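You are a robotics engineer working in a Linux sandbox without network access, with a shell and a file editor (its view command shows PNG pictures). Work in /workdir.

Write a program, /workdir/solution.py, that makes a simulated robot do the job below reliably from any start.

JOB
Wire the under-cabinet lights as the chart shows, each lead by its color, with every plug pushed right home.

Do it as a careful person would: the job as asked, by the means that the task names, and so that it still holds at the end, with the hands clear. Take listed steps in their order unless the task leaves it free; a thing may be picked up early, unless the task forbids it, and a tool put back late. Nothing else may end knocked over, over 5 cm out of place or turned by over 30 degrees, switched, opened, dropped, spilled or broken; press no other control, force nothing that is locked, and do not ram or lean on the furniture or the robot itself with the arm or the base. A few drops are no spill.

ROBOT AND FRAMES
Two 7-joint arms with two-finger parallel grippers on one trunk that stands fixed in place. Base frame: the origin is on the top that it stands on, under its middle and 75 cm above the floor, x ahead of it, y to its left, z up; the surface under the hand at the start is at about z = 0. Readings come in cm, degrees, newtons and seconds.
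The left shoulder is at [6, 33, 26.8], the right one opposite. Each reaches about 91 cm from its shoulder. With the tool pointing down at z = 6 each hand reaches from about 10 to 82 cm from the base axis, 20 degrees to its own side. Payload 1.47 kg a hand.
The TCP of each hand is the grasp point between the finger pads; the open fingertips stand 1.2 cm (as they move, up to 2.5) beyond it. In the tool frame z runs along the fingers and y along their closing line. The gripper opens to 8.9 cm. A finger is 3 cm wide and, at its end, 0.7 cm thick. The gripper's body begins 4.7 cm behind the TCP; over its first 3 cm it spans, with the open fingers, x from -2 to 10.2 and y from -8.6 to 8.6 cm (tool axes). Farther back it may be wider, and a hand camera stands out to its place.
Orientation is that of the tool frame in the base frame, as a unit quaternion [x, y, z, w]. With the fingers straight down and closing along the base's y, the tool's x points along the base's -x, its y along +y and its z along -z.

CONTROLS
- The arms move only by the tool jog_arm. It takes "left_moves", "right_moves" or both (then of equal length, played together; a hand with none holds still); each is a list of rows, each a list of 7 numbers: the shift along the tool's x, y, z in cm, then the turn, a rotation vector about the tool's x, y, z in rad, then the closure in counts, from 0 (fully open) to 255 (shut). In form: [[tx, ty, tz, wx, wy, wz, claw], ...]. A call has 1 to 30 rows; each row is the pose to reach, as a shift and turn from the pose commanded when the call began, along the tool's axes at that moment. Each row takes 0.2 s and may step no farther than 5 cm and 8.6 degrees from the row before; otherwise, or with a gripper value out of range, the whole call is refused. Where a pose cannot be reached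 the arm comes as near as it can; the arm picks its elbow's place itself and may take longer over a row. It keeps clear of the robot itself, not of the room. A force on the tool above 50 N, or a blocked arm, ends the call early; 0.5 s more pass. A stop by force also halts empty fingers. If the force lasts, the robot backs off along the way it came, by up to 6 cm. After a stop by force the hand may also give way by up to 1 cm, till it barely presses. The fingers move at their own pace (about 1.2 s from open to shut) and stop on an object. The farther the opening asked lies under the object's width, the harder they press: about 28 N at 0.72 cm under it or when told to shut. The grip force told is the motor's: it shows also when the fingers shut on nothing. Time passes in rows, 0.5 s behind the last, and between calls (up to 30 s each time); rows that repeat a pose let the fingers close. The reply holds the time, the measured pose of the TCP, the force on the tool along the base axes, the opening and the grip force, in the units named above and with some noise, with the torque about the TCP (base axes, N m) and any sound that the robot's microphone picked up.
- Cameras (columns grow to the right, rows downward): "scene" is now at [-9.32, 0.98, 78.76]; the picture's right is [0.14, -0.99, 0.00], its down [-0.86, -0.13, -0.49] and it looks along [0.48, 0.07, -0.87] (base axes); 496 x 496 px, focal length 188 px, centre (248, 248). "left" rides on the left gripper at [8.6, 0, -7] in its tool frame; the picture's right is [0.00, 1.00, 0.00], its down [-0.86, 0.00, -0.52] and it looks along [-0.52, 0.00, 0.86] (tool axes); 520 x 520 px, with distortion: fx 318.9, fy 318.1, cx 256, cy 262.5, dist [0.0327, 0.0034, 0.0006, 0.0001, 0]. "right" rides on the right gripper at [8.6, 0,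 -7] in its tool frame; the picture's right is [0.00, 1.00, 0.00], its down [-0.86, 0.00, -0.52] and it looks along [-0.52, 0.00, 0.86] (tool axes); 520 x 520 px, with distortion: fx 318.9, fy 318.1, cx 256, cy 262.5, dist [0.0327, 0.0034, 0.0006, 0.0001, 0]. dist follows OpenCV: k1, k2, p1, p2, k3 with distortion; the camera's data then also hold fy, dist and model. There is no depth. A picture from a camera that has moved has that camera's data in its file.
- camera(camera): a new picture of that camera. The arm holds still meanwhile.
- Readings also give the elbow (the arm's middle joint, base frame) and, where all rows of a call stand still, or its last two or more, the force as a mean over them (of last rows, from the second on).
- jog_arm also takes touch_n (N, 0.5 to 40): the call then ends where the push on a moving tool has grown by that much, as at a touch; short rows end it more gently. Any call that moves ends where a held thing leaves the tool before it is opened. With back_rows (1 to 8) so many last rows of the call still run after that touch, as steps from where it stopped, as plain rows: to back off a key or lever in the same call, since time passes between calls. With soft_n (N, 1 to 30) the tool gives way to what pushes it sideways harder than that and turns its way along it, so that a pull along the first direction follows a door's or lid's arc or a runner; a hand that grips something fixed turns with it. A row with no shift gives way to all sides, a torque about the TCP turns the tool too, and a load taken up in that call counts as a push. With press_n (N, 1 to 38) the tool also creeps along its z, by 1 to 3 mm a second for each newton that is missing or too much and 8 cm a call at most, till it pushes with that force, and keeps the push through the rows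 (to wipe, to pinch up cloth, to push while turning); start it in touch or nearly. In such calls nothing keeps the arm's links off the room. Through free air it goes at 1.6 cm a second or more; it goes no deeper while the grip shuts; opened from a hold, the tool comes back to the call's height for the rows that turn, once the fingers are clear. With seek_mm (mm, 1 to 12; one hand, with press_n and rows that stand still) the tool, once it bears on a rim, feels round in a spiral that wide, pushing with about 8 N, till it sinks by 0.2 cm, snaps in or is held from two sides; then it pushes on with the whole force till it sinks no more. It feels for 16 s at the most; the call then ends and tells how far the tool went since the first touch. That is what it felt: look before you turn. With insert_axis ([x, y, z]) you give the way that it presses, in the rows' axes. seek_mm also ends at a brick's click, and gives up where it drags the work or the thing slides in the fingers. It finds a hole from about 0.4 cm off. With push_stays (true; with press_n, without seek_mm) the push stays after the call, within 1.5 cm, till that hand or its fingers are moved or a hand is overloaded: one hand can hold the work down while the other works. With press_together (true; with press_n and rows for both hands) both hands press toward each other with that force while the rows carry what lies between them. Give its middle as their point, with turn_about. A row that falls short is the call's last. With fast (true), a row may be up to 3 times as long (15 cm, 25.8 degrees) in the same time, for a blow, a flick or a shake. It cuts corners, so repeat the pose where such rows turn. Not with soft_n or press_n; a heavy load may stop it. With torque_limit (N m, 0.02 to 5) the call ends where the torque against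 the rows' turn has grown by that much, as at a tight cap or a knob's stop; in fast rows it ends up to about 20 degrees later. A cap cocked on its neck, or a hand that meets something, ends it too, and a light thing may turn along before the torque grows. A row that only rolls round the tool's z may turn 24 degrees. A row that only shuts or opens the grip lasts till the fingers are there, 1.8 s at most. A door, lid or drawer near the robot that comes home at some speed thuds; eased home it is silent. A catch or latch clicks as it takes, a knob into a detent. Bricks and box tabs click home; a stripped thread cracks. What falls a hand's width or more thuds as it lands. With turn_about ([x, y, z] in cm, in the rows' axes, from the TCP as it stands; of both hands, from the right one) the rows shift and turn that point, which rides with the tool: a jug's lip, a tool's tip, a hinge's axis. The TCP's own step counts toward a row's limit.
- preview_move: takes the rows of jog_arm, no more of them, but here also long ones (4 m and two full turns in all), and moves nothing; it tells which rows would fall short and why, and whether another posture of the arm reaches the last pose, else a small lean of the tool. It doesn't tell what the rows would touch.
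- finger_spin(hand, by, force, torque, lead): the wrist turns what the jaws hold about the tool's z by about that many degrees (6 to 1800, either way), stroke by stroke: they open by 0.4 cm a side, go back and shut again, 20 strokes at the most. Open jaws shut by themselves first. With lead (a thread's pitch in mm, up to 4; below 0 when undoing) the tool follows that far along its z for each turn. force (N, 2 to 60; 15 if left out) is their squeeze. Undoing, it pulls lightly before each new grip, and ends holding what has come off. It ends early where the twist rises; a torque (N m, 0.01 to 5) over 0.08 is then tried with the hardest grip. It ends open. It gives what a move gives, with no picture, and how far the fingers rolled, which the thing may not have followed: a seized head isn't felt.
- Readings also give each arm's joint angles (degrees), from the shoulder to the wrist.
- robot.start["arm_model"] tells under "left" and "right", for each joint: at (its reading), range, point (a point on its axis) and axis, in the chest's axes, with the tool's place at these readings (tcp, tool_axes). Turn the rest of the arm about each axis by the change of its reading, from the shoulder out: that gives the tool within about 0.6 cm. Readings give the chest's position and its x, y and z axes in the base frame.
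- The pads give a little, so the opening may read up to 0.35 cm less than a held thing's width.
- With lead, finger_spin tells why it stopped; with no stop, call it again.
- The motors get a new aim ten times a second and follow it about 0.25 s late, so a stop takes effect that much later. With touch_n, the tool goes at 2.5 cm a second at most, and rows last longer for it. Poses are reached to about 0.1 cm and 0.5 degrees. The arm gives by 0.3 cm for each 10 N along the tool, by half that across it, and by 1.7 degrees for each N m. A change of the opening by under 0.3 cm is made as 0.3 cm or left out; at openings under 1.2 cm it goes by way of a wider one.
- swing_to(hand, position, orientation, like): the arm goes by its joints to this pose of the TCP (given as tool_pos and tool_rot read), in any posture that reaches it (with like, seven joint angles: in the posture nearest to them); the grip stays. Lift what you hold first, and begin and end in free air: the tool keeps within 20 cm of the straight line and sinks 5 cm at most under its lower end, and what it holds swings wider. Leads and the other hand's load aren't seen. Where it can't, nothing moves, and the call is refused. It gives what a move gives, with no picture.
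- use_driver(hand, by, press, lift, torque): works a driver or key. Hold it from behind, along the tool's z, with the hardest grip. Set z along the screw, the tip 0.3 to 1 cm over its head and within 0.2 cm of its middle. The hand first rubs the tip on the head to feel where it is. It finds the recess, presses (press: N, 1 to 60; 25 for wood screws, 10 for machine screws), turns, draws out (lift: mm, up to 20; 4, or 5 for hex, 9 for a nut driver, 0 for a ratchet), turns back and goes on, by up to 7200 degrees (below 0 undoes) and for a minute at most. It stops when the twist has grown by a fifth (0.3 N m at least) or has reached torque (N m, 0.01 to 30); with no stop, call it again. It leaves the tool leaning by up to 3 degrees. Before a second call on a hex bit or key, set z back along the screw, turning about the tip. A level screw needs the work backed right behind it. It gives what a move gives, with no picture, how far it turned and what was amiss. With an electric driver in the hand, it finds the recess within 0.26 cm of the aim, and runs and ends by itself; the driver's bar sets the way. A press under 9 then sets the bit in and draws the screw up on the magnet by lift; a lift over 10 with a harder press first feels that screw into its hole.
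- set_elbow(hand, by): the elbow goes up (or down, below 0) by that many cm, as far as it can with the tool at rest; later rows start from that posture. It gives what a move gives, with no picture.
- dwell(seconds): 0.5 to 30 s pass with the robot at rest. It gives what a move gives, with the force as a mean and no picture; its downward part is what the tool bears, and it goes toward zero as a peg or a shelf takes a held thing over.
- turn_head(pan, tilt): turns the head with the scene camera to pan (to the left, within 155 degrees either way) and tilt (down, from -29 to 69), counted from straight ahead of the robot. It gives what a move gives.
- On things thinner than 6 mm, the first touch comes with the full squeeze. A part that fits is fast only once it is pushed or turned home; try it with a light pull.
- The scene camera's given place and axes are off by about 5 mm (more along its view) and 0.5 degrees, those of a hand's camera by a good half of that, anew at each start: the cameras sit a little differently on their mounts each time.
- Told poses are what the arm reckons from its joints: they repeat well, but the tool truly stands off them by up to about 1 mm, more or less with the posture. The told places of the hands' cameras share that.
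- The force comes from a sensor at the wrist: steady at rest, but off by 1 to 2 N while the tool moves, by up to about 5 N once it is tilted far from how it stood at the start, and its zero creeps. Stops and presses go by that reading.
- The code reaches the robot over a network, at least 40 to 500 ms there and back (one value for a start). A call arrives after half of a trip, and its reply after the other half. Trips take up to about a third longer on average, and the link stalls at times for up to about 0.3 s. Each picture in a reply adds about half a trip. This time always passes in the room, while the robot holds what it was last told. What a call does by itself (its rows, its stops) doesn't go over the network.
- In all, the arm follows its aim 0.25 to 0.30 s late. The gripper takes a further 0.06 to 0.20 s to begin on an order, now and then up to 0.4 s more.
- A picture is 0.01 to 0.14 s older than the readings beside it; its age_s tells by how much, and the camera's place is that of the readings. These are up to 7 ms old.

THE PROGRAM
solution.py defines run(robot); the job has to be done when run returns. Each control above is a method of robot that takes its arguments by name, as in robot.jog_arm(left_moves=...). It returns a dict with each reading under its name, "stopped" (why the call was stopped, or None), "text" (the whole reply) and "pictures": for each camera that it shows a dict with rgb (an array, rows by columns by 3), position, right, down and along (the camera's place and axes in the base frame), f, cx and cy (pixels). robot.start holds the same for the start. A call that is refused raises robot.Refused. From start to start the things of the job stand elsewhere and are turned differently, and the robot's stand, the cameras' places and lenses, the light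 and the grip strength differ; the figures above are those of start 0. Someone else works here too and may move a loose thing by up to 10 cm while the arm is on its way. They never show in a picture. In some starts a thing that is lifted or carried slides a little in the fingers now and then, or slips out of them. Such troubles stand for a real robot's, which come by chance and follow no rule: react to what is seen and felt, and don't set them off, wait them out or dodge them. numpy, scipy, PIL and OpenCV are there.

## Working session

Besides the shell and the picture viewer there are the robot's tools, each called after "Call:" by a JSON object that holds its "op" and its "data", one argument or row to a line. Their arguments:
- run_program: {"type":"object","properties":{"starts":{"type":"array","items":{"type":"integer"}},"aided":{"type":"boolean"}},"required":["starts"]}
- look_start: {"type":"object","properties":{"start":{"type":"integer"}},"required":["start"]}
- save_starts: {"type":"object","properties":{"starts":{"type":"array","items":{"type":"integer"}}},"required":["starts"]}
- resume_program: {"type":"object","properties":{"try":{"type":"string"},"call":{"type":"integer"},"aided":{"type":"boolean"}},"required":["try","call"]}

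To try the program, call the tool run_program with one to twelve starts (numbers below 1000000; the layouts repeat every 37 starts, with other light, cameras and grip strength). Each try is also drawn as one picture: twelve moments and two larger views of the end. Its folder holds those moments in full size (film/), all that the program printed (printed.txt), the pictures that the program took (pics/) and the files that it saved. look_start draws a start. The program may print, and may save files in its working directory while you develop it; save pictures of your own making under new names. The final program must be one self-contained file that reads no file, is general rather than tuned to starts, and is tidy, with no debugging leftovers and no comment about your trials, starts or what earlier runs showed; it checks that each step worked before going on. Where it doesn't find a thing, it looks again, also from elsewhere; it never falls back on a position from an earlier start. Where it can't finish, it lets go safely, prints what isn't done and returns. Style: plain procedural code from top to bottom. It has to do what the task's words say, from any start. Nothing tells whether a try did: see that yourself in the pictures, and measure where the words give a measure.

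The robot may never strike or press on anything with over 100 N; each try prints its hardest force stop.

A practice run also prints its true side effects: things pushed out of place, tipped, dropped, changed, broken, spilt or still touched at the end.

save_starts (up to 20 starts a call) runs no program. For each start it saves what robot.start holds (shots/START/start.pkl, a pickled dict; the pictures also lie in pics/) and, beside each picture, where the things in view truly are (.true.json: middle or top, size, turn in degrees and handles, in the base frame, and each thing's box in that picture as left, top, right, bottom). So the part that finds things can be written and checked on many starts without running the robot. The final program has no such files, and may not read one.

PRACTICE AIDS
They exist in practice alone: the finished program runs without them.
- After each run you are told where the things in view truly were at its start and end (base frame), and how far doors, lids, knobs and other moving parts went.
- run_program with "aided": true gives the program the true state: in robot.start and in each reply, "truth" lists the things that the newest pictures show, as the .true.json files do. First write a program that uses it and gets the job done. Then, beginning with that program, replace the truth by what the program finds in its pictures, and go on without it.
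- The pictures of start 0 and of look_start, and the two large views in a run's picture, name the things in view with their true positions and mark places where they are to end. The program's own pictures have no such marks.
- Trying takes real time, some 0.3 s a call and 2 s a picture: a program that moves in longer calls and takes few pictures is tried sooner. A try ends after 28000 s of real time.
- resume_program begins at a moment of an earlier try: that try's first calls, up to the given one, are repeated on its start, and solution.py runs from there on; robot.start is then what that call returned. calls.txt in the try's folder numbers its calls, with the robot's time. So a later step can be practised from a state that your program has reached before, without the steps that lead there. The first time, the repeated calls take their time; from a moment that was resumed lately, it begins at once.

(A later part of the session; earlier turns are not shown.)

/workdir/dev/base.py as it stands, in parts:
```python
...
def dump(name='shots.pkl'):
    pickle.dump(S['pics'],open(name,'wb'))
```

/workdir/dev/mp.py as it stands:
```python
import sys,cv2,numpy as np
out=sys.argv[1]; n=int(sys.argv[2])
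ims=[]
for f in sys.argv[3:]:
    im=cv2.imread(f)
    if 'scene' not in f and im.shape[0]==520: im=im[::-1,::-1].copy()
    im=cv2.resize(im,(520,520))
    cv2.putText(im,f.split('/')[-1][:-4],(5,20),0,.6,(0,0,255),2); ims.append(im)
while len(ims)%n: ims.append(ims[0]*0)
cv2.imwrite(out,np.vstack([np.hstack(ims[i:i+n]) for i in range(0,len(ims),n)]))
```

View /workdir/dev/m1.png

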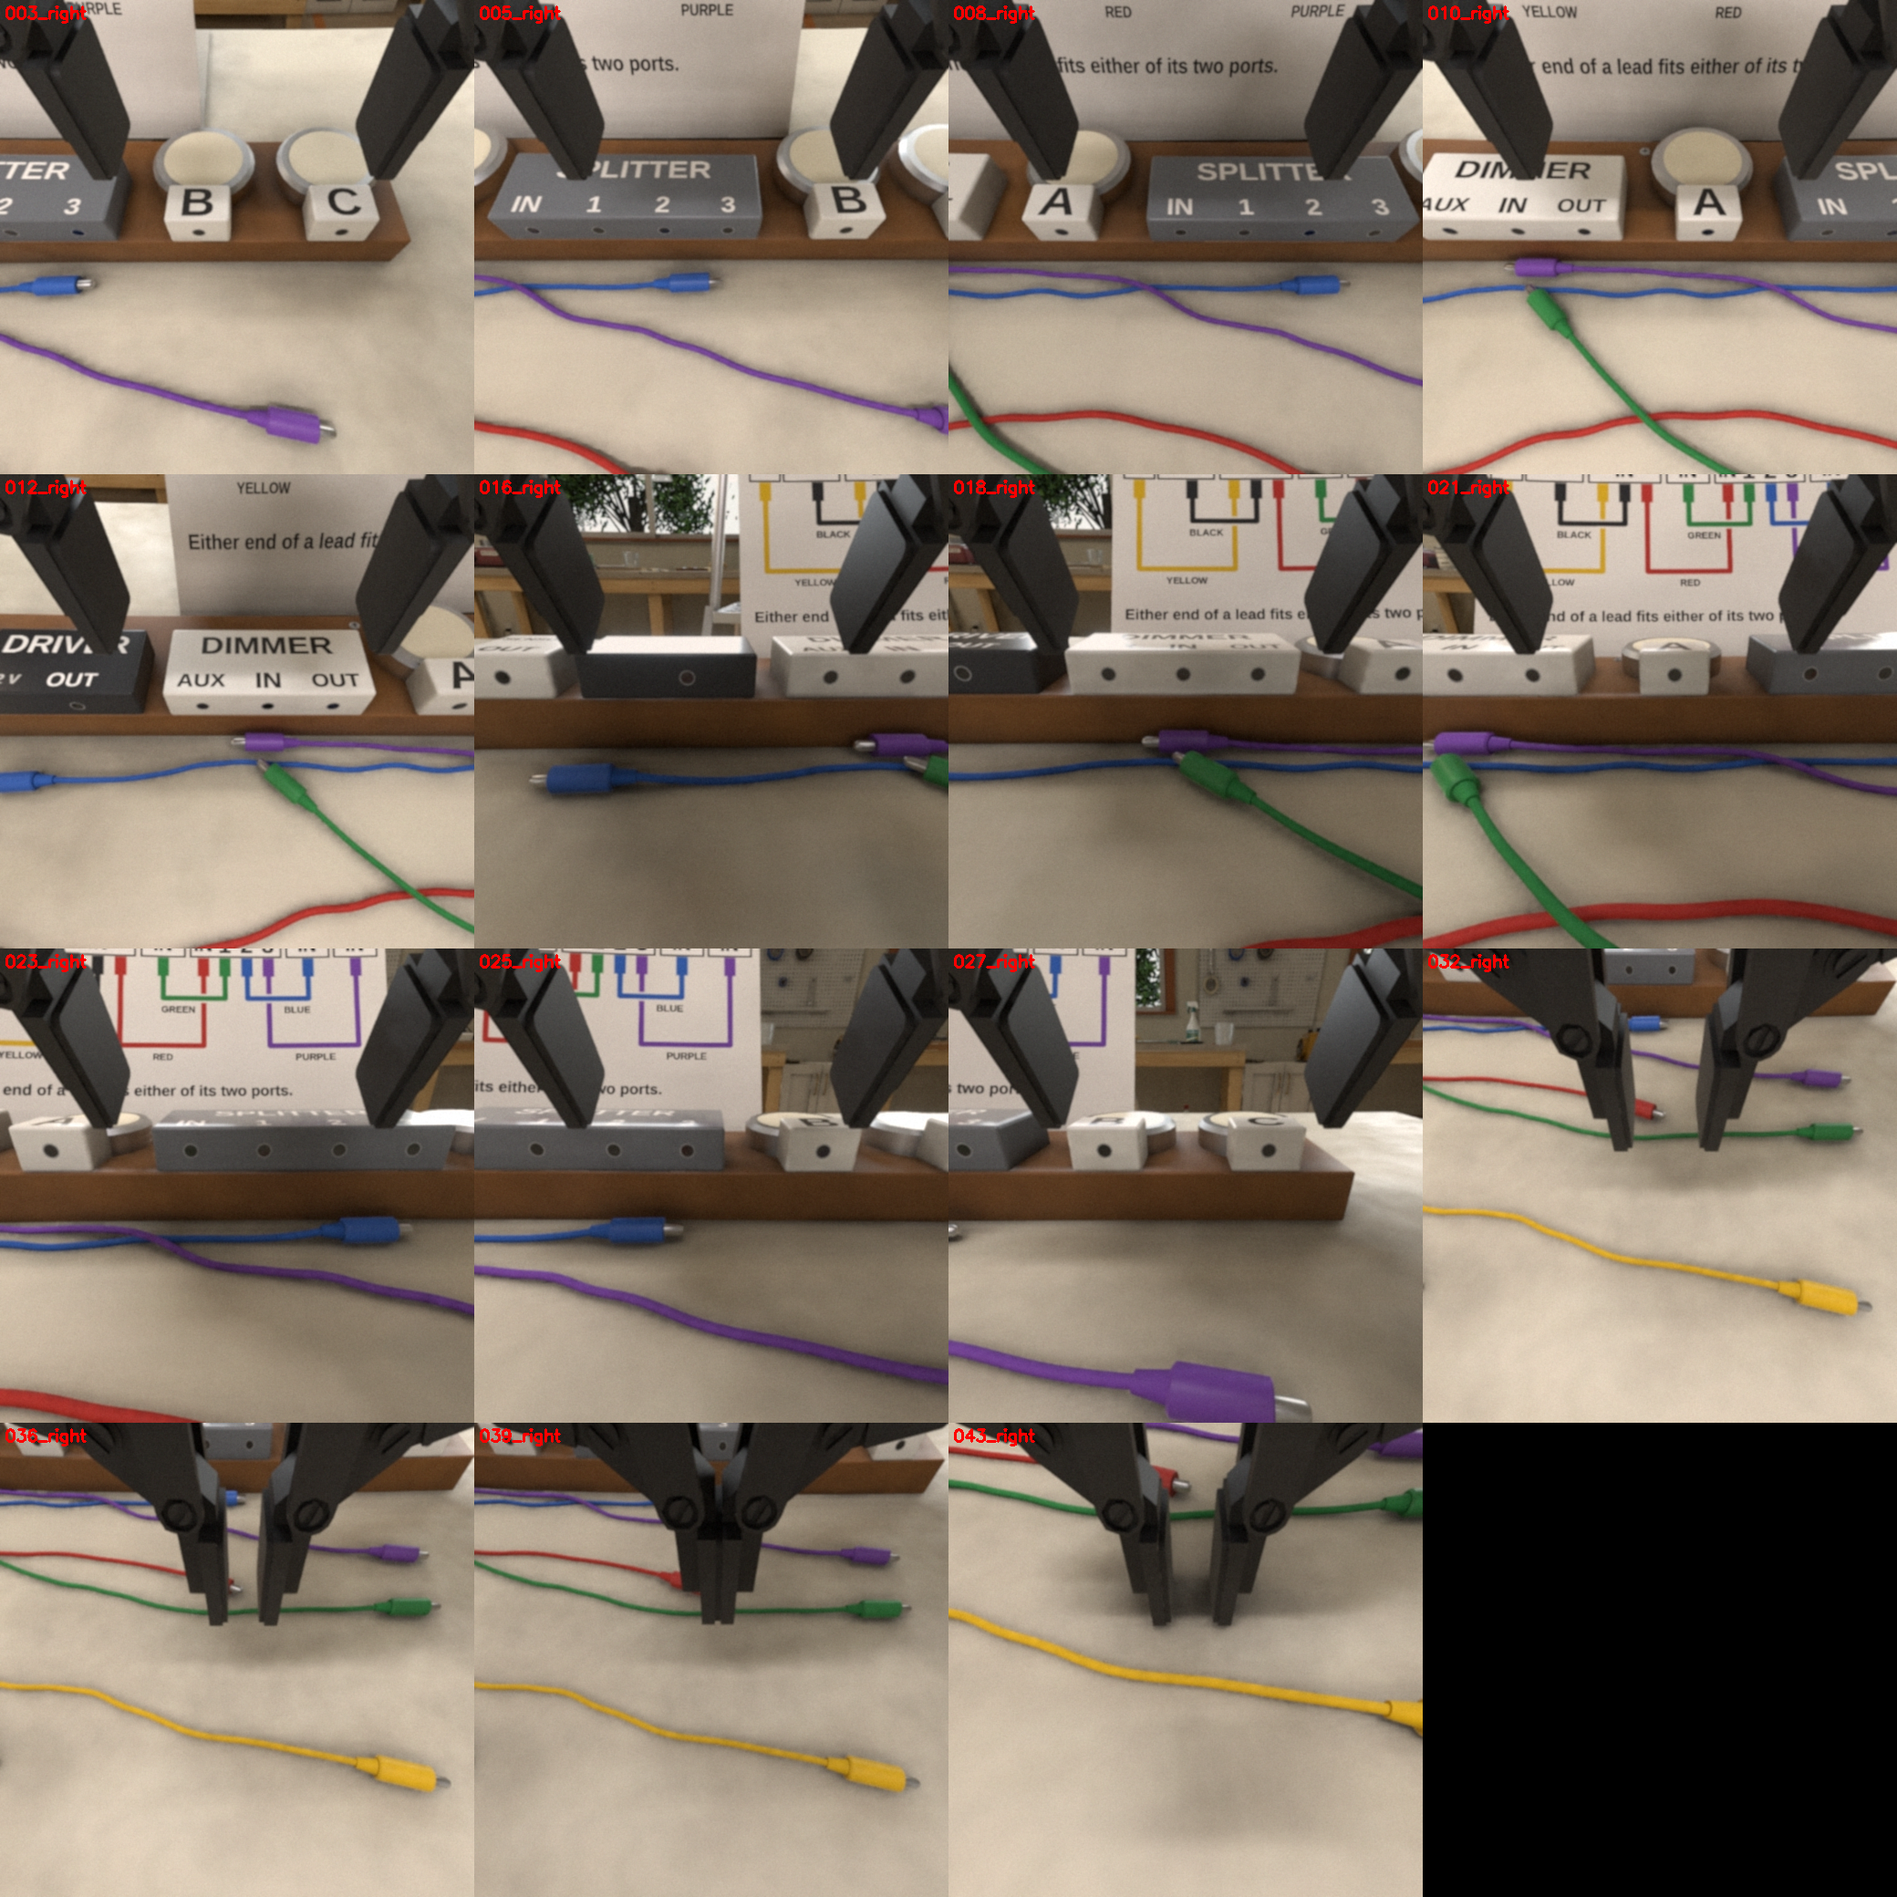

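```bash
cd /workdir; cat > dev/geo.py <<'E'
import pickle,numpy as np,cv2,json
from scipy.spatial.transform import Rotation as Rot
def proj(p,X):
    d=np.asarray(X,float)-p['position']; z=d@p['along']; x=d@p['right']/z;y=d@p['down']/z
    if 'dist' in p:
        k1,k2,p1,p2,k3=p['dist']; r=x*x+y*y; g=1+r*(k1+r*(k2+r*k3))
        x,y=x*g+2*p1*x*y+p2*(r+2*x*x),y*g+p1*(r+2*y*y)+2*p2*x*y
    return np.stack([p['f']*x+p['cx'],p.get('fy',p['f'])*y+p['cy']],-1)
def rect(p,o,a,b,w,h,res):
    i,j=np.meshgrid(np.arange(int(w/res))*res,np.arange(int(h/res))*res)
    X=np.array(o,float)+i[...,None]*np.array(a,float)+j[...,None]*np.array(b,float)
    uv=proj(p,X).astype(np.float32)
    return cv2.remap(p['rgb'],uv[...,0],uv[...,1],cv2.INTER_CUBIC)
def ray(p,uv):
    K=np.array([[p['f'],0,p['cx']],[0,p.get('fy',p['f']),p['cy']],[0,0,1]])
    n=cv2.undistortPoints(np.array(uv,float).reshape(-1,1,2),K,np.array(p.get('dist',np.zeros(5)),float)).reshape(-1,2)
    return n[:,:1]*p['right']+n[:,1:]*p['down']+p['along']
E
cat > dev/ba.py <<'E'
import sys; sys.path.insert(0,'dev')
from geo import *
from scipy.optimize import least_squares
D=pickle.load(open('runs/004_start0/shots.pkl','rb'))
k=2080/1932
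# rough clicks in montage coords
C={0:{8:(11,236),9:(80,237),10:(202,237),11:(347,236)},1:{6:(543,234),7:(609,234),8:(677,234),9:(741,234),10:(861,234)},
2:{5:(1081,236),6:(1202,236),7:(1268,237),8:(1334,237),9:(1400,237)},3:{2:(1477,235),3:(1546,236),4:(1614,236),5:(1739,236),6:(1860,236)},
4:{1:(78,719),2:(206,719),3:(272,719),4:(339,719),5:(460,719)},5:{0:(512,690),1:(700,690),2:(846,689),3:(924,689)},
6:{1:(981,686),2:(1129,686),3:(1205,686),4:(1281,686),5:(1428,686)},7:{3:(1482,687),4:(1560,687),5:(1705,687),6:(1843,686),7:(1919,686)},
8:{5:(52,1171),6:(194,1171),7:(269,1171),8:(345,1170),9:(421,1170)},9:{7:(546,1170),8:(625,1171),9:(699,1171),10:(838,1171)},10:{9:(981,1171),10:(1124,1171),11:(1292,1171)}}
obs=[]
for i,c in C.items():
    g=cv2.cvtColor(D[i][1]['rgb'],cv2.COLOR_RGB2GRAY).astype(np.float32)
    for j,(x,y) in c.items():
        u=519-((x+.5)*k-.5)%520; v=519-((y+.5)*k-.5)%520
        if j!=1:
          for it in range(4):
            P=cv2.getRectSubPix(g,(25,21 if i>4 else 11),(u,v)); w=np.clip(np.median(P)*.7+P.min()*.3-P,0,None)
            yy,xx=np.mgrid[:P.shape[0],:P.shape[1]]
            u+=(w*xx).sum()/w.sum()-12; v+=(w*yy).sum()/w.sum()-P.shape[0]//2
        obs.append((i,j,u,v))
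def cam(p,e):
    R=np.stack([p['right'],p['down'],p['along']],1); q=dict(p)
    q['position']=p['position']+R@e[:3]; R=R@Rot.from_rotvec(e[3:6]).as_matrix()
    q['right'],q['down'],q['along']=R.T; return q
def res(x):
    e=x[:6]; x0,yaw,z=x[6:9]; ys=x[9:]
    r=[]
    for i,j,u,v in obs:
        r+=list(proj(cam(D[i][1],e),[x0-yaw*ys[j],ys[j],z])-[u,v])
    return np.r_[r,e[:3]/.3*.5,e[3:]/.005*.5]
s=least_squares(res,np.r_[np.zeros(6),43,0,3,np.linspace(33,-25,12)],loss='soft_l1')
np.set_printoptions(precision=3,suppress=True,linewidth=150)
print(s.x[:9]);print(s.x[9:],np.diff(s.x[9:]));print(s.fun.std()); print(s.fun[:-6].reshape(-1,2).T)
e=s.x[:6]; pickle.dump(s.x,open('dev/ba.pkl','wb'))
x0,yaw,z=s.x[6:9]
ims=[]
for i in range(5,11):
    p=cam(D[i][1],e); y=p['position'][1]
    ims.append(rect(p,[x0-yaw*y,round(y)+8,6],[yaw,-1,0],[0,0,-1],16,7,.02)); print(round(y)+8)
cv2.imwrite('dev/m1.png',np.vstack([np.hstack(ims[i:i+2]) for i in (0,2,4)])[...,::-1])
E
python3 dev/ba.py
```

```text
[ 0.007  0.015  0.382  0.001 -0.007  0.001 42.37  -0.     4.169]
[ 38.341  29.328  22.16   18.36   14.565   7.357   0.445  -3.241  -7.042 -10.739 -17.64  -25.941] [-9.012 -7.168 -3.8   -3.795 -7.207 -6.912 -3.686 -3.801 -3.697 -6.901 -8.301]
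0.28052311658262474
[[ 0.05  -0.036  0.038  0.047  0.058 -0.196  0.129  0.029  0.13  -0.081 -0.43   0.089 -0.223 -0.191 -0.092  0.043  0.164  0.158  0.083 -1.045 -0.193
  -0.158 -0.166 -0.414 -0.001  0.134  0.186  0.237  0.556  0.065  0.062  0.02  -0.114 -0.196 -0.02  -0.147  0.074 -0.075  0.593  0.139  0.406  0.392
   0.379 -0.197 -0.349 -0.326 -0.121  0.115 -0.027 -0.041]
 [-0.179 -0.289 -0.217 -0.176  0.012 -0.288 -0.038 -0.151 -0.188  0.405  0.232  0.352  0.217  0.278  0.118  0.224  0.253  0.27   0.256 -0.024 -0.297
  -0.321 -0.263 -0.21   0.156  0.251  0.226  0.167  0.103 -0.395 -0.395 -0.435 -0.504 -0.29  -0.197 -0.141 -0.331  0.039  0.552  0.665  0.779  0.044
   0.054 -0.091 -0.092 -0.164  0.117 -0.058  0.118  0.027]]
36
26
16
6
-4
-14
```

View /workdir/dev/m1.png

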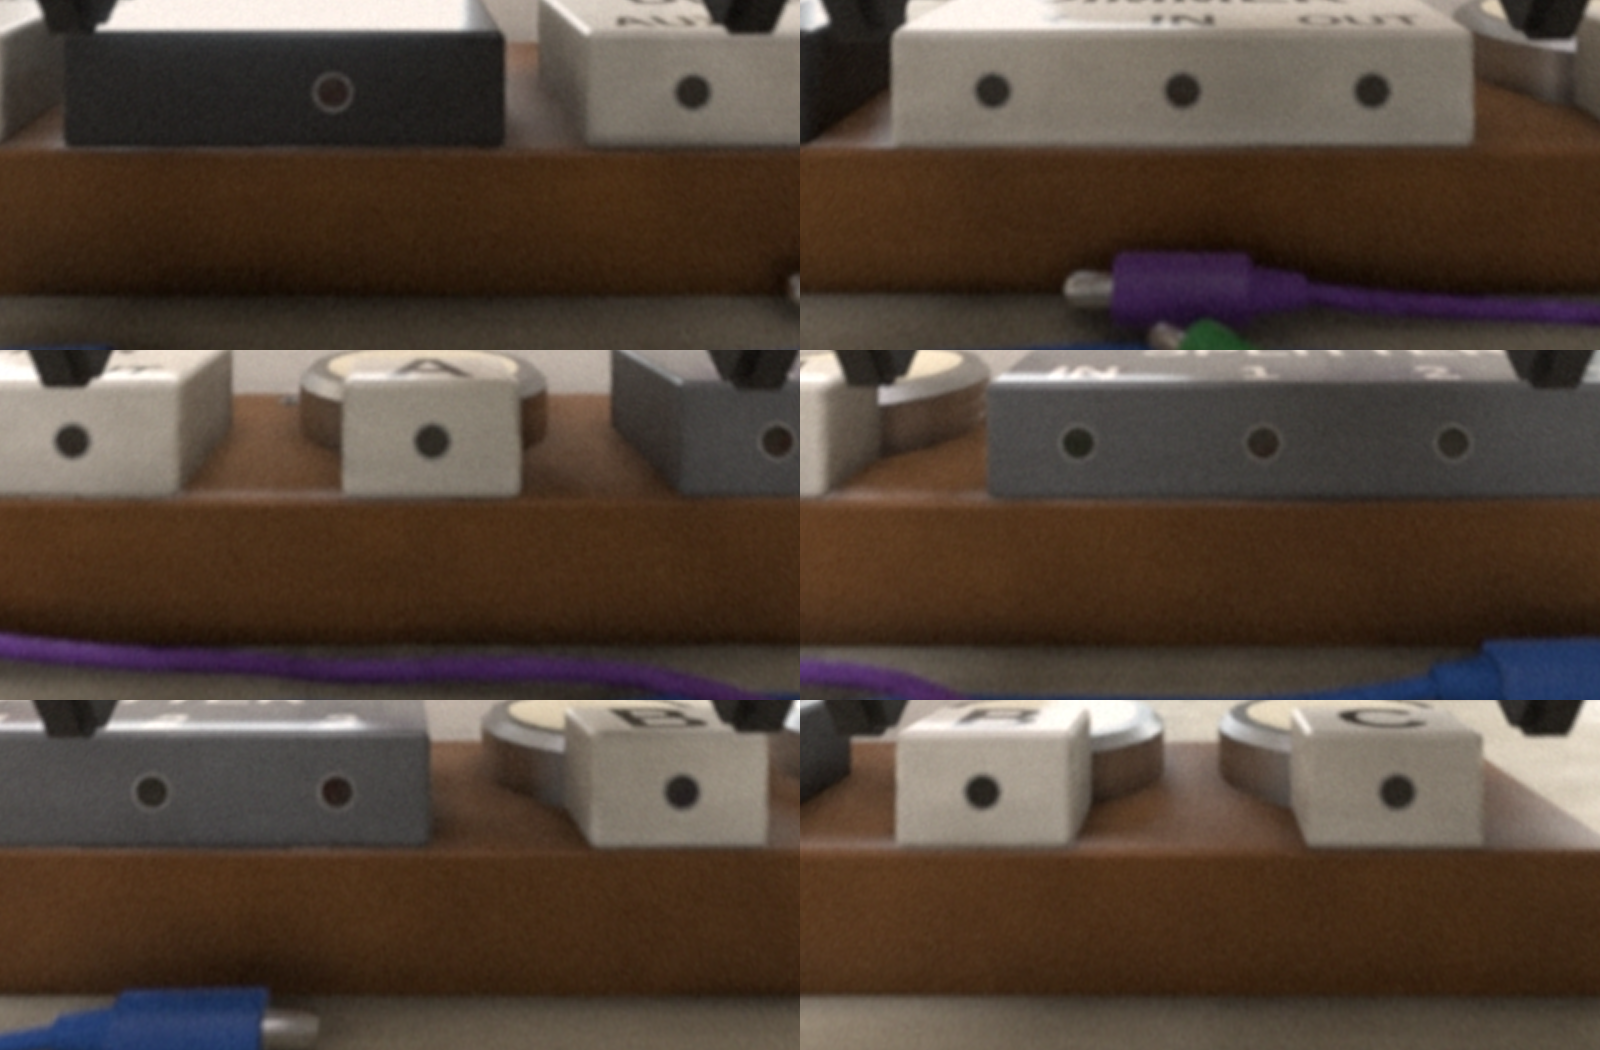

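```bash
cd /workdir; cat > dev/base.py <<'E'
import pickle
import numpy as np, cv2
from scipy.spatial.transform import Rotation as Rot
S={'cmd':{}}
def keep(r):
    S['r']=r
    return r
def pose(h):
    r=S['r']; return np.array(r[h+'_tool_pos'],float),Rot.from_quat(r[h+'_tool_rot']).as_matrix()
def down(yaw=0,pitch=0,roll=0):
    return Rot.from_euler('z',yaw,degrees=True).as_matrix()@Rot.from_euler('y',-pitch,degrees=True).as_matrix()@Rot.from_euler('x',roll,degrees=True).as_matrix()@np.diag([-1.,1,-1])
def move(robot,h,p,R=None,claw=0,step=4,turn=8,hold=0,**kw):
    p0,R0=S['cmd'].get(h) or pose(h)
    if R is None: R=R0
    p=np.array(p,float)
    d=R0.T@(p-p0); w=Rot.from_matrix(R0.T@R).as_rotvec()
    n=max(1,int(np.ceil(max(np.linalg.norm(d)/step,np.degrees(np.linalg.norm(w))/turn))))
    rows=[[*(d*(i+1)/n),*(w*(i+1)/n),claw] for i in range(n)]
    rows+= [rows[-1]]*hold
    r=keep(robot.jog_arm(**{h+'_moves':[[float(x) for x in q] for q in rows]},**kw))
    S['cmd'][h]=None if r['stopped'] or 'press_n' in kw else (p,R)
    q,Q=pose(h)
    print(h,np.round(p,2),'err',np.round(q-p,2),np.round(np.degrees(Rot.from_matrix(Q@R.T).as_rotvec()),1),'F',r[h+'_wrist_force'],r[h+'_wrist_torque'],r[h+'_grip_width'],r[h+'_finger_force'],np.round(r[h+'_joint angles']).astype(int),r['stopped'],r['clock'],[l for l in r['text'].split('\n') if 'sound' in l or 'hear' in l])
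    return r
def snap(robot,c):
    r=robot.camera(camera=c)
    S.setdefault('pics',[]).append((c,r['pictures'][c],S['r'],r.get('truth')))
    return r['pictures'][c]
def dump(name='shots.pkl'):
    pickle.dump(S['pics'],open(name,'wb'))
E
cat dev/base.py > solution.py; cat >> solution.py <<'E'
def run(robot):
    keep(robot.start)
    move(robot,'right',[33,-10,20],down(0),claw=205)
    move(robot,'left',[33,12,24],down(-20,0),claw=0)
    move(robot,'left',[33,4,19],down(-90,45),claw=0); snap(robot,'left')
    move(robot,'right',[33,-10,20],down(-90),claw=205); snap(robot,'left')
    move(robot,'left',[33,25,24],down(-20,0),claw=0)
    yaw=170+90-360; d=np.array([np.cos(np.radians(yaw)),np.sin(np.radians(yaw)),0])
    g=np.array([33,-22.5,2.6])-.35*d
    move(robot,'right',g+[0,0,5],down(yaw),claw=185,hold=1); snap(robot,'right')
    move(robot,'right',g,down(yaw),claw=185,step=1,hold=1); snap(robot,'right')
    move(robot,'right',g,claw=255,hold=1); snap(robot,'right')
    move(robot,'right',g+[0,0,6],claw=255); snap(robot,'right')
    P=np.array([42.37-1.7,-25.94,6.17])
    move(robot,'right',P+[-4,0,2],down(0),claw=255); snap(robot,'right')
    move(robot,'right',P+[-1.5,0,0],down(0),claw=255,hold=2); snap(robot,'right')
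    for k in np.arange(-1.1,.8,.1):
        r=move(robot,'right',P+[k,0,0],down(0),claw=255,hold=2)
        if abs(k+.5)<.01: snap(robot,'right')
        if r['right_wrist_force'][0]<-28: break
    print(r['text'])
    snap(robot,'right')
    move(robot,'right',P,down(0),claw=255,hold=2)
    move(robot,'right',P,down(0),claw=190,hold=2);snap(robot,'right')
    move(robot,'right',P+[0,0,5],down(0),claw=190);snap(robot,'right')
    move(robot,'right',P+[2,0,10],down(0),claw=0);snap(robot,'right')
    snap(robot,'scene')
    dump()
E
```

```text
(no output)
```

Call:
{"op": "run_program", "data": {
  "starts": [0],
  "aided": true
}}

```text
start 0: the program ran to its end; ended at 57 s after 48 calls; force stops 0; side effects: none; picture: runs/005_start0/film.png
truly, at the start (base frame, cm): black lead middle [24.6, 24.9, 0.2]; black plug middle [29.8, 45.3, 0.6], turned -12.0 degrees; yellow lead middle [20.8, 2.5, 0.3]; red lead middle [32.0, 12.5, 0.2]; red plug middle [30.8, 33.4, 0.6], turned -4.0 degrees; red plug middle [29.9, -7.9, 0.6], turned 158.0 degrees; green lead middle [30.0, -1.1, 0.3]; green plug middle [39.0, 17.3, 0.6], turned -43.0 degrees; green plug middle [27.4, -21.7, 0.6], turned 180.0 degrees; blue lead middle [40.2, 12.9, 0.2]; blue plug middle [39.2, 33.9, 0.6], turned 3.0 degrees; blue plug middle [40.6, -8.2, 0.6], turned -178.0 degrees; purple lead middle [38.3, -2.2, 0.3]; purple plug middle [41.8, 18.4, 0.6], turned -1.0 degrees; purple plug middle [33.0, -22.5, 0.6], turned 170.0 degrees; wiring chart middle [64.0, 4.5, 13.3], turned -89.0 degrees
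truly, at the end (base frame, cm): black lead middle [24.6, 24.9, 0.2]; yellow lead middle [20.8, 2.5, 0.3]; yellow plug middle [16.3, -18.1, 0.6], turned 168.0 degrees; red lead middle [32.0, 12.5, 0.2]; red plug middle [29.9, -7.9, 0.6], turned 158.0 degrees; green lead middle [30.0, -1.1, 0.3]; green plug middle [27.4, -21.7, 0.6], turned 180.0 degrees; blue lead middle [40.2, 12.9, 0.2]; blue plug middle [40.6, -8.2, 0.6], turned -178.0 degrees; purple lead middle [35.6, -10.2, 1.3]; purple plug middle [41.2, -25.8, 4.2], turned -90.0 degrees; wiring chart middle [64.0, 4.5, 13.3], turned -89.0 degrees
 F [-12.1, 4.2, 6.2] [0.14, 0.16, 0.1] 1.24 28.0 [  28   -4  -17  152   -2   32 -167] None 43.2 []
right [ 40.97 -25.94   6.17] err [-0.55  0.11  0.03] [0.  0.7 0.3] F [-13.8, 4.2, 7.1] [0.1, 0.17, 0.09] 1.24 27.8 [  28   -3  -17  152   -2   32 -167] None 44.4 []
right [ 41.07 -25.94   6.17] err [-0.26  0.11  0.01] [0.  0.5 0.1] F [-8.7, 3.6, 3.3] [0.12, 0.1, 0.06] 1.24 28.0 [  28   -3  -17  152   -1   31 -168] None 45.7 ['heard: snap']
right [ 41.17 -25.94   6.17] err [-0.35  0.12  0.01] [0.  0.5 0. ] F [-10.6, 2.2, 4.7] [0.12, 0.1, 0.04] 1.24 28.1 [  28   -3  -17  152   -1   32 -168] None 47.0 []
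right [ 41.27 -25.94   6.17] err [-0.45  0.11  0.01] [0.  0.6 0.2] F [-13.2, 3.9, 5.6] [0.14, 0.12, 0.05] 1.24 28.1 [  28   -3  -17  152   -1   32 -168] None 48.2 []
right [ 41.37 -25.94   6.17] err [-0.54  0.11  0.01] [0.  0.7 0.2] F [-15.7, 3.6, 7.2] [0.15, 0.1, 0.05] 1.24 27.9 [  28   -3  -17  152   -1   32 -168] None 49.5 []
clock: 49.5
left_tool_pos: [30.7, 25.17, 26.08]
left_tool_rot: [0.113, 0.993, 0.031, -0.031]
left_wrist_force: [-0.4, -0.4, -0.1]
left_mean force: [-0.36, -0.39, -0.15]
left_wrist_torque: [0.06, -0.07, -0.01]
left_grip_width: 8.88
left_finger_force: 0.1
left_joint angles: [99.1, -74.3, -45.6, 140.1, -43.2, 107.7, -121.5]
left_elbow: [14.04, 59.31, 38.2]
right_tool_pos: [40.83, -25.83, 6.18]
right_tool_rot: [-0.002, 1.0, 0.0, -0.006]
right_wrist_force: [-15.7, 3.6, 7.2]
right_mean force: [-15.44, 3.6, 7.2]
right_wrist_torque: [0.15, 0.1, 0.05]
right_grip_width: 1.24
right_finger_force: 27.9
right_joint angles: [28.2, -2.6, -16.8, 151.5, -1.1, 31.8, -167.8]
right_elbow: [9.99, -32.59, 56.29]
right joints allow a turn about the tool's z of: [340.0, 0.0]
chest position: [-0.0, -0.0, 26.79]
chest axes: [[1.0, 0.0, 0.0001], [0.0, 1.0, -0.0001], [-0.0001, 0.0001, 1.0]]
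head pan, tilt: [8.3, 60.8]
right [ 40.67 -25.94   6.17] err [ 0.13  0.11 -0.01] [0.1 0.  0.1] F [0.6, 3.8, -1.8] [0.13, 0.06, 0.07] 1.24 27.1 [  28   -3  -17  152   -2   31 -167] None 51.0 []
right [ 40.67 -25.94   6.17] err [ 0.13  0.11 -0.02] [0.1 0.  0.1] F [0.0, -0.2, -0.1] [0.03, 0.01, -0.01] 2.28 0.0 [  28   -3  -17  152   -1   31 -168] None 53.1 []
right [ 40.67 -25.94  11.17] err [ 0.06 -0.02 -0.01] [ 0.2 -0.1  0.1] F [0.3, -0.2, -0.1] [0.03, 0.06, 0.0] 2.28 0.1 [  27  -12  -16  150   -5   41 -165] None 54.3 []
right [ 42.67 -25.94  16.17] err [0.01 0.01 0.05] [0.2 0.1 0.1] F [0.0, -0.1, -0.4] [0.01, 0.0, -0.01] 8.84 0.1 [  27  -14  -16  142   -5   51 -166] None 56.2 []
```

```bash
cd /workdir; grep -E '^(left|right) \[' runs/005_start0/printed.txt | head -30 | cut -c1-220; python3 dev/mp.py dev/m1.png 4 $(ls runs/005_start0/pics/*.png | grep -v 000_)
```

```text
right [ 33. -10.  20.] err [ 0.    0.02 -0.02] [-0.1  0.1  0. ] F [0.1, 0.2, -0.2] [-0.03, 0.03, 0.01] 1.8 0.0 [  37  -20    4  142    1   58 -141] None 1.4 []
left [33. 12. 24.] err [-0.01  0.02  0.  ] [ 0.2  0.1 -0. ] F [-0.1, 0.0, 0.2] [-0.01, -0.01, 0.0] 8.88 0.0 [  59  -27  -18  139   -9   67 -154] None 3.5 []
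left [33.  4. 19.] err [-0.09  0.69  0.47] [4.1 2.6 6.9] F [0.8, 0.1, 0.5] [0.03, 0.09, -0.09] 8.88 0.1 [ 115 -116  -73  155  -87   80 -175] None 6.5 []
right [ 33. -10.  20.] err [ 0.07  0.   -0.04] [-0.1 -0.1  0.2] F [0.5, -0.2, -0.3] [0.02, 0.09, 0.01] 1.8 0.1 [ 23 -21  16 142   7  59 -55] None 9.9 []
left [33. 25. 24.] err [-2.31  0.19  2.09] [4.1 2.8 7.1] F [-0.3, -0.6, 0.0] [0.07, -0.05, 0.0] 8.88 0.2 [  99  -74  -46  140  -43  108 -121] None 13.2 []
right [ 33.06 -22.16   7.6 ] err [ 0.04 -0.04  0.01] [0.  0.2 0.2] F [0.0, 0.0, -0.3] [-0.01, 0.0, 0.02] 2.4 0.0 [ 15 -18   8 164   4  34 -61] None 15.0 []
right [ 33.06 -22.16   2.6 ] err [-0.01  0.02 -0.01] [0.  0.2 0.2] F [-0.2, -0.5, 0.2] [0.06, -0.02, 0.01] 2.4 0.1 [ 14  -6   8 165   3  21 -60] None 17.1 []
right [ 33.06 -22.16   2.6 ] err [-0.02  0.01 -0.01] [0.  0.2 0.2] F [0.1, -0.2, 0.2] [0.02, 0.02, 0.0] 1.24 27.7 [ 14  -6   8 165   3  21 -60] None 19.0 []
right [ 33.06 -22.16   8.6 ] err [-0.06 -0.03 -0.05] [0.  0.2 0.2] F [0.4, -0.2, -0.2] [0.04, 0.07, 0.0] 1.24 27.8 [ 15 -20   7 163   4  37 -62] None 20.2 []
right [ 36.67 -25.94   8.17] err [0.07 0.   0.04] [ 0.   0.1 -0.1] F [0.1, -0.3, -0.3] [0.05, 0.02, -0.01] 1.24 27.9 [  27  -14  -15  159   -6   35 -162] None 23.6 []
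right [ 39.17 -25.94   6.17] err [ 0.03  0.01 -0.01] [ 0.   0.1 -0.1] F [0.1, -0.1, -0.4] [0.01, 0.03, -0.01] 1.24 28.7 [  28   -6  -17  155   -3   30 -166] None 25.1 []
right [ 39.57 -25.94   6.17] err [ 0.03  0.06 -0.03] [ 0.   0.1 -0.1] F [0.1, 0.0, -0.3] [0.01, 0.02, -0.01] 1.24 27.7 [  28   -5  -17  154   -3   30 -166] None 26.5 []
right [ 39.67 -25.94   6.17] err [ 0.04 -0.03 -0.02] [ 0.   0.1 -0.1] F [0.2, -0.3, -0.4] [0.04, 0.04, -0.01] 1.24 27.5 [  28   -5  -17  154   -3   30 -166] None 27.8 []
right [ 39.77 -25.94   6.17] err [ 0.05 -0.01 -0.06] [ 0.   0.1 -0.1] F [0.0, -0.3, -0.1] [0.06, -0.01, 0.0] 1.24 28.5 [  28   -5  -17  154   -3   30 -166] None 29.0 []
right [ 39.87 -25.94   6.17] err [-0.02  0.07  0.01] [0.1 0.2 0.1] F [-2.4, 2.1, -0.3] [0.07, -0.02, 0.05] 1.24 28.1 [  28   -5  -17  154   -2   31 -166] None 30.3 []
right [ 39.97 -25.94   6.17] err [-0.12  0.08  0.  ] [0.1 0.2 0.1] F [-3.4, 3.6, 0.5] [0.09, 0.1, 0.09] 1.24 27.8 [  28   -5  -17  154   -2   31 -166] None 31.6 []
right [ 40.07 -25.94   6.17] err [-0.12  0.09  0.03] [0.  0.3 0.1] F [-4.7, 3.1, 1.3] [0.08, 0.09, 0.07] 1.24 27.7 [  28   -4  -17  154   -2   31 -167] None 32.8 []
right [ 40.17 -25.94   6.17] err [-0.17  0.09  0.02] [0.  0.3 0.1] F [-5.3, 3.0, 1.8] [0.09, 0.13, 0.07] 1.24 27.7 [  28   -4  -17  153   -2   31 -167] None 34.1 []
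right [ 40.27 -25.94   6.17] err [-0.17  0.07  0.02] [0.  0.5 0.1] F [-6.4, 2.8, 2.3] [0.1, 0.11, 0.06] 1.24 27.7 [  28   -4  -17  153   -2   31 -167] None 35.5 []
right [ 40.37 -25.94   6.17] err [-0.24  0.08  0.03] [0.  0.5 0.1] F [-7.6, 2.8, 3.5] [0.11, 0.11, 0.06] 1.24 27.9 [  28   -4  -17  153   -2   31 -167] None 36.8 []
right [ 40.47 -25.94   6.17] err [-0.32  0.09  0.03] [0.  0.5 0.1] F [-9.9, 2.3, 4.8] [0.12, 0.14, 0.05] 1.24 27.9 [  28   -4  -17  153   -2   31 -167] None 38.1 []
right [ 40.57 -25.94   6.17] err [-0.27  0.08  0.01] [0.  0.5 0.1] F [-7.1, 2.9, 3.0] [0.1, 0.15, 0.06] 1.24 28.3 [  28   -4  -17  153   -2   31 -167] None 39.3 []
right [ 40.67 -25.94   6.17] err [-0.34  0.09  0.01] [0.  0.5 0.1] F [-9.6, 2.7, 4.9] [0.07, 0.13, 0.06] 1.24 27.9 [  28   -4  -17  153   -2   31 -167] None 40.6 []
right [ 40.77 -25.94   6.17] err [-0.4   0.11  0.02] [0.  0.6 0.2] F [-11.3, 4.3, 5.7] [0.11, 0.16, 0.09] 1.24 27.7 [  28   -4  -17  152   -2   32 -167] None 41.9 []
right [ 40.87 -25.94   6.17] err [-0.48  0.1   0.02] [0.  0.6 0.3] F [-12.1, 4.2, 6.2] [0.14, 0.16, 0.1] 1.24 28.0 [  28   -4  -17  152   -2   32 -167] None 43.2 []
right [ 40.97 -25.94   6.17] err [-0.55  0.11  0.03] [0.  0.7 0.3] F [-13.8, 4.2, 7.1] [0.1, 0.17, 0.09] 1.24 27.8 [  28   -3  -17  152   -2   32 -167] None 44.4 []
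right [ 41.07 -25.94   6.17] err [-0.26  0.11  0.01] [0.  0.5 0.1] F [-8.7, 3.6, 3.3] [0.12, 0.1, 0.06] 1.24 28.0 [  28   -3  -17  152   -1   31 -168] None 45.7 ['heard: snap']
right [ 41.17 -25.94   6.17] err [-0.35  0.12  0.01] [0.  0.5 0. ] F [-10.6, 2.2, 4.7] [0.12, 0.1, 0.04] 1.24 28.1 [  28   -3  -17  152   -1   32 -168] None 47.0 []
right [ 41.27 -25.94   6.17] err [-0.45  0.11  0.01] [0.  0.6 0.2] F [-13.2, 3.9, 5.6] [0.14, 0.12, 0.05] 1.24 28.1 [  28   -3  -17  152   -1   32 -168] None 48.2 []
right [ 41.37 -25.94   6.17] err [-0.54  0.11  0.01] [0.  0.7 0.2] F [-15.7, 3.6, 7.2] [0.15, 0.1, 0.05] 1.24 27.9 [  28   -3  -17  152   -1   32 -168] None 49.5 []
```

View /workdir/dev/m1.png

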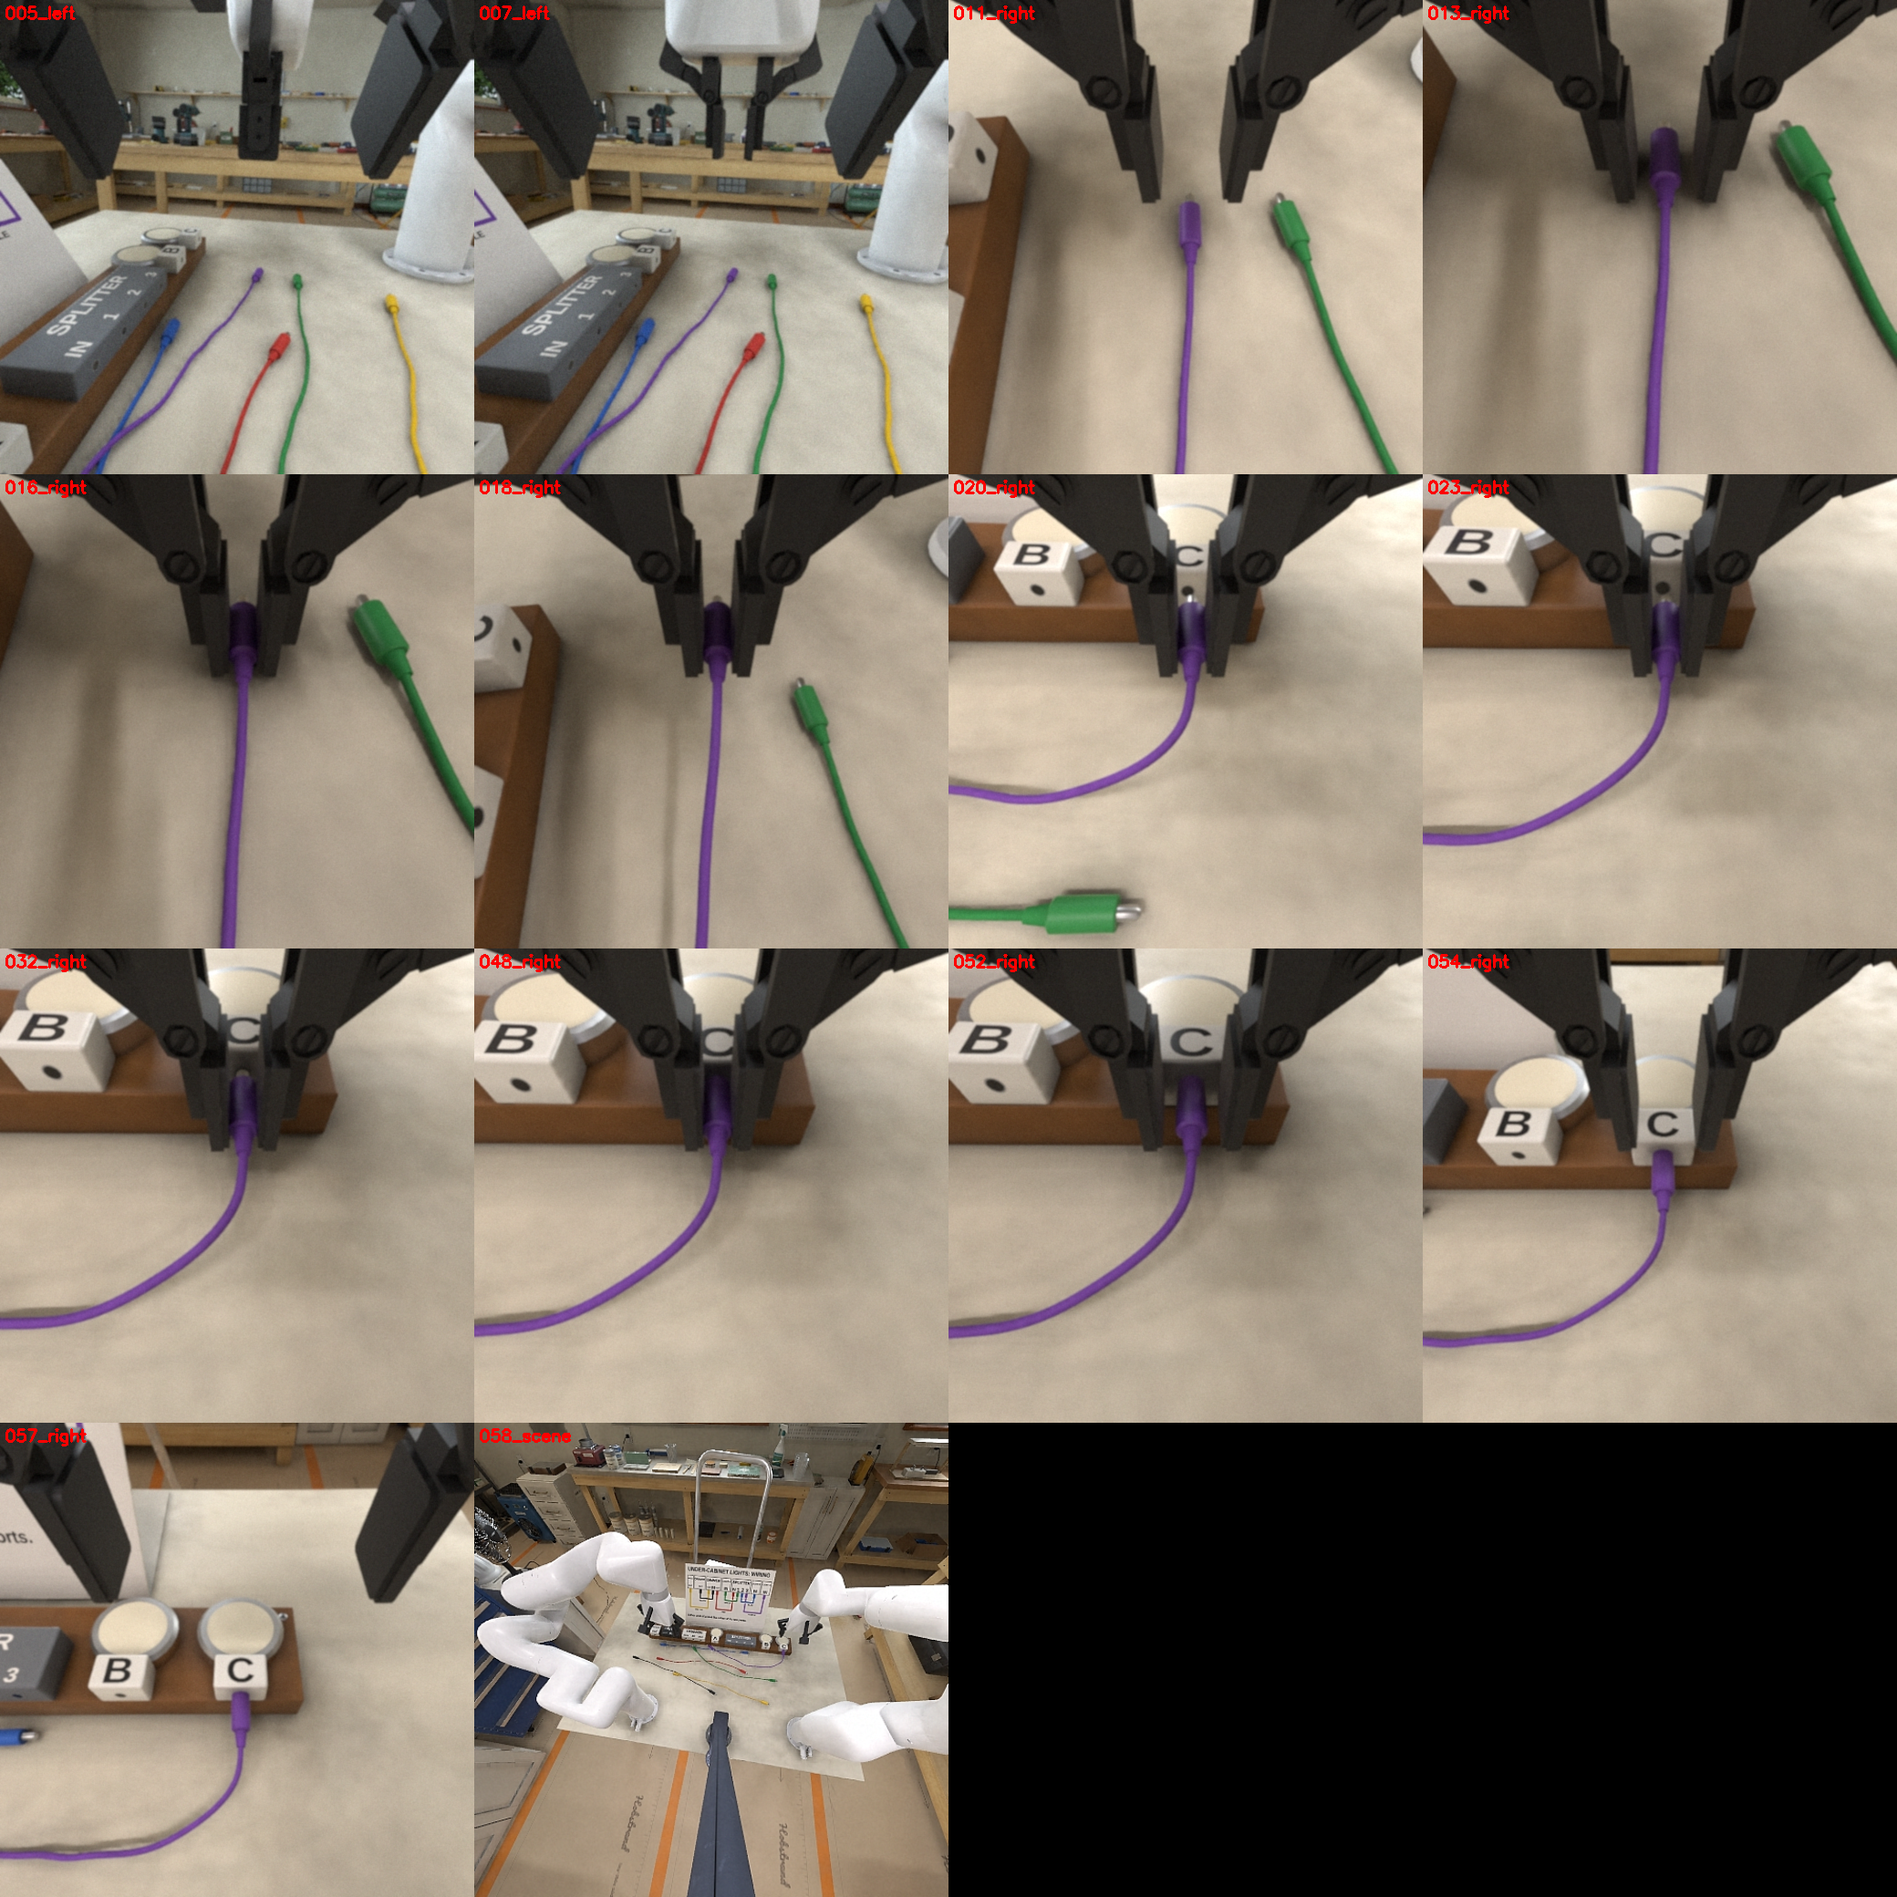

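```bash
cd /workdir; cat > dev/top.py <<'E'
import sys; sys.path.insert(0,'dev')
from geo import *
D=pickle.load(open('runs/004_start0/shots.pkl','rb'))
x=pickle.load(open('dev/ba.pkl','rb'))
def cam(p,e):
    R=np.stack([p['right'],p['down'],p['along']],1); q=dict(p)
    q['position']=p['position']+R@e[:3]; R=R@Rot.from_rotvec(e[3:6]).as_matrix()
    q['right'],q['down'],q['along']=R.T; return q
st=pickle.load(open('shots/0/start.pkl','rb'))['pictures']
rows=[]
for z in (5.4,3.0):
  for p in [st['left'],cam(st['right'],x[:6])]:
    im=rect(p,[54,46,z],[0,-1,0],[-1,0,0],80,14,.04).copy()
    for y in range(45,-34,-5):
        u=int((46-y)/.04); cv2.line(im,(u,0),(u,12),(0,255,0)); cv2.putText(im,str(y),(u+2,24),0,.5,(0,255,0))
    for xx in range(41,54,2):
        v=int((54-xx)/.04); cv2.line(im,(0,v),(12,v),(0,255,0)); cv2.putText(im,str(xx),(14,v+4),0,.5,(0,255,0))
    rows.append(im)
cv2.imwrite('dev/m1.png',np.vstack(rows)[...,::-1])
D=pickle.load(open('runs/005_start0/shots.pkl','rb'))
p=D[1][1]; r=D[1][2]; t=np.array(r['right_tool_pos'])
a=rect(p,t+[8,1.5,10],[-1,0,0],[0,0,-1],16,14,.025).copy()
p=D[0][1]; r=D[0][2]; t=np.array(r['right_tool_pos'])
b=rect(p,t+[8,1.5,10],[-1,0,0],[0,0,-1],16,14,.025).copy()
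im=np.hstack([a,b]); im=(255*(im/255.)**.6).astype(np.uint8)
for k in range(0,1280,40): im[::4,k]=(255,0,0)
for k in range(0,560,40): im[k,::4]=(255,0,0)
cv2.imwrite('dev/m2.png',im[...,::-1])
E
python3 dev/top.py
```

```text
(no output)
```

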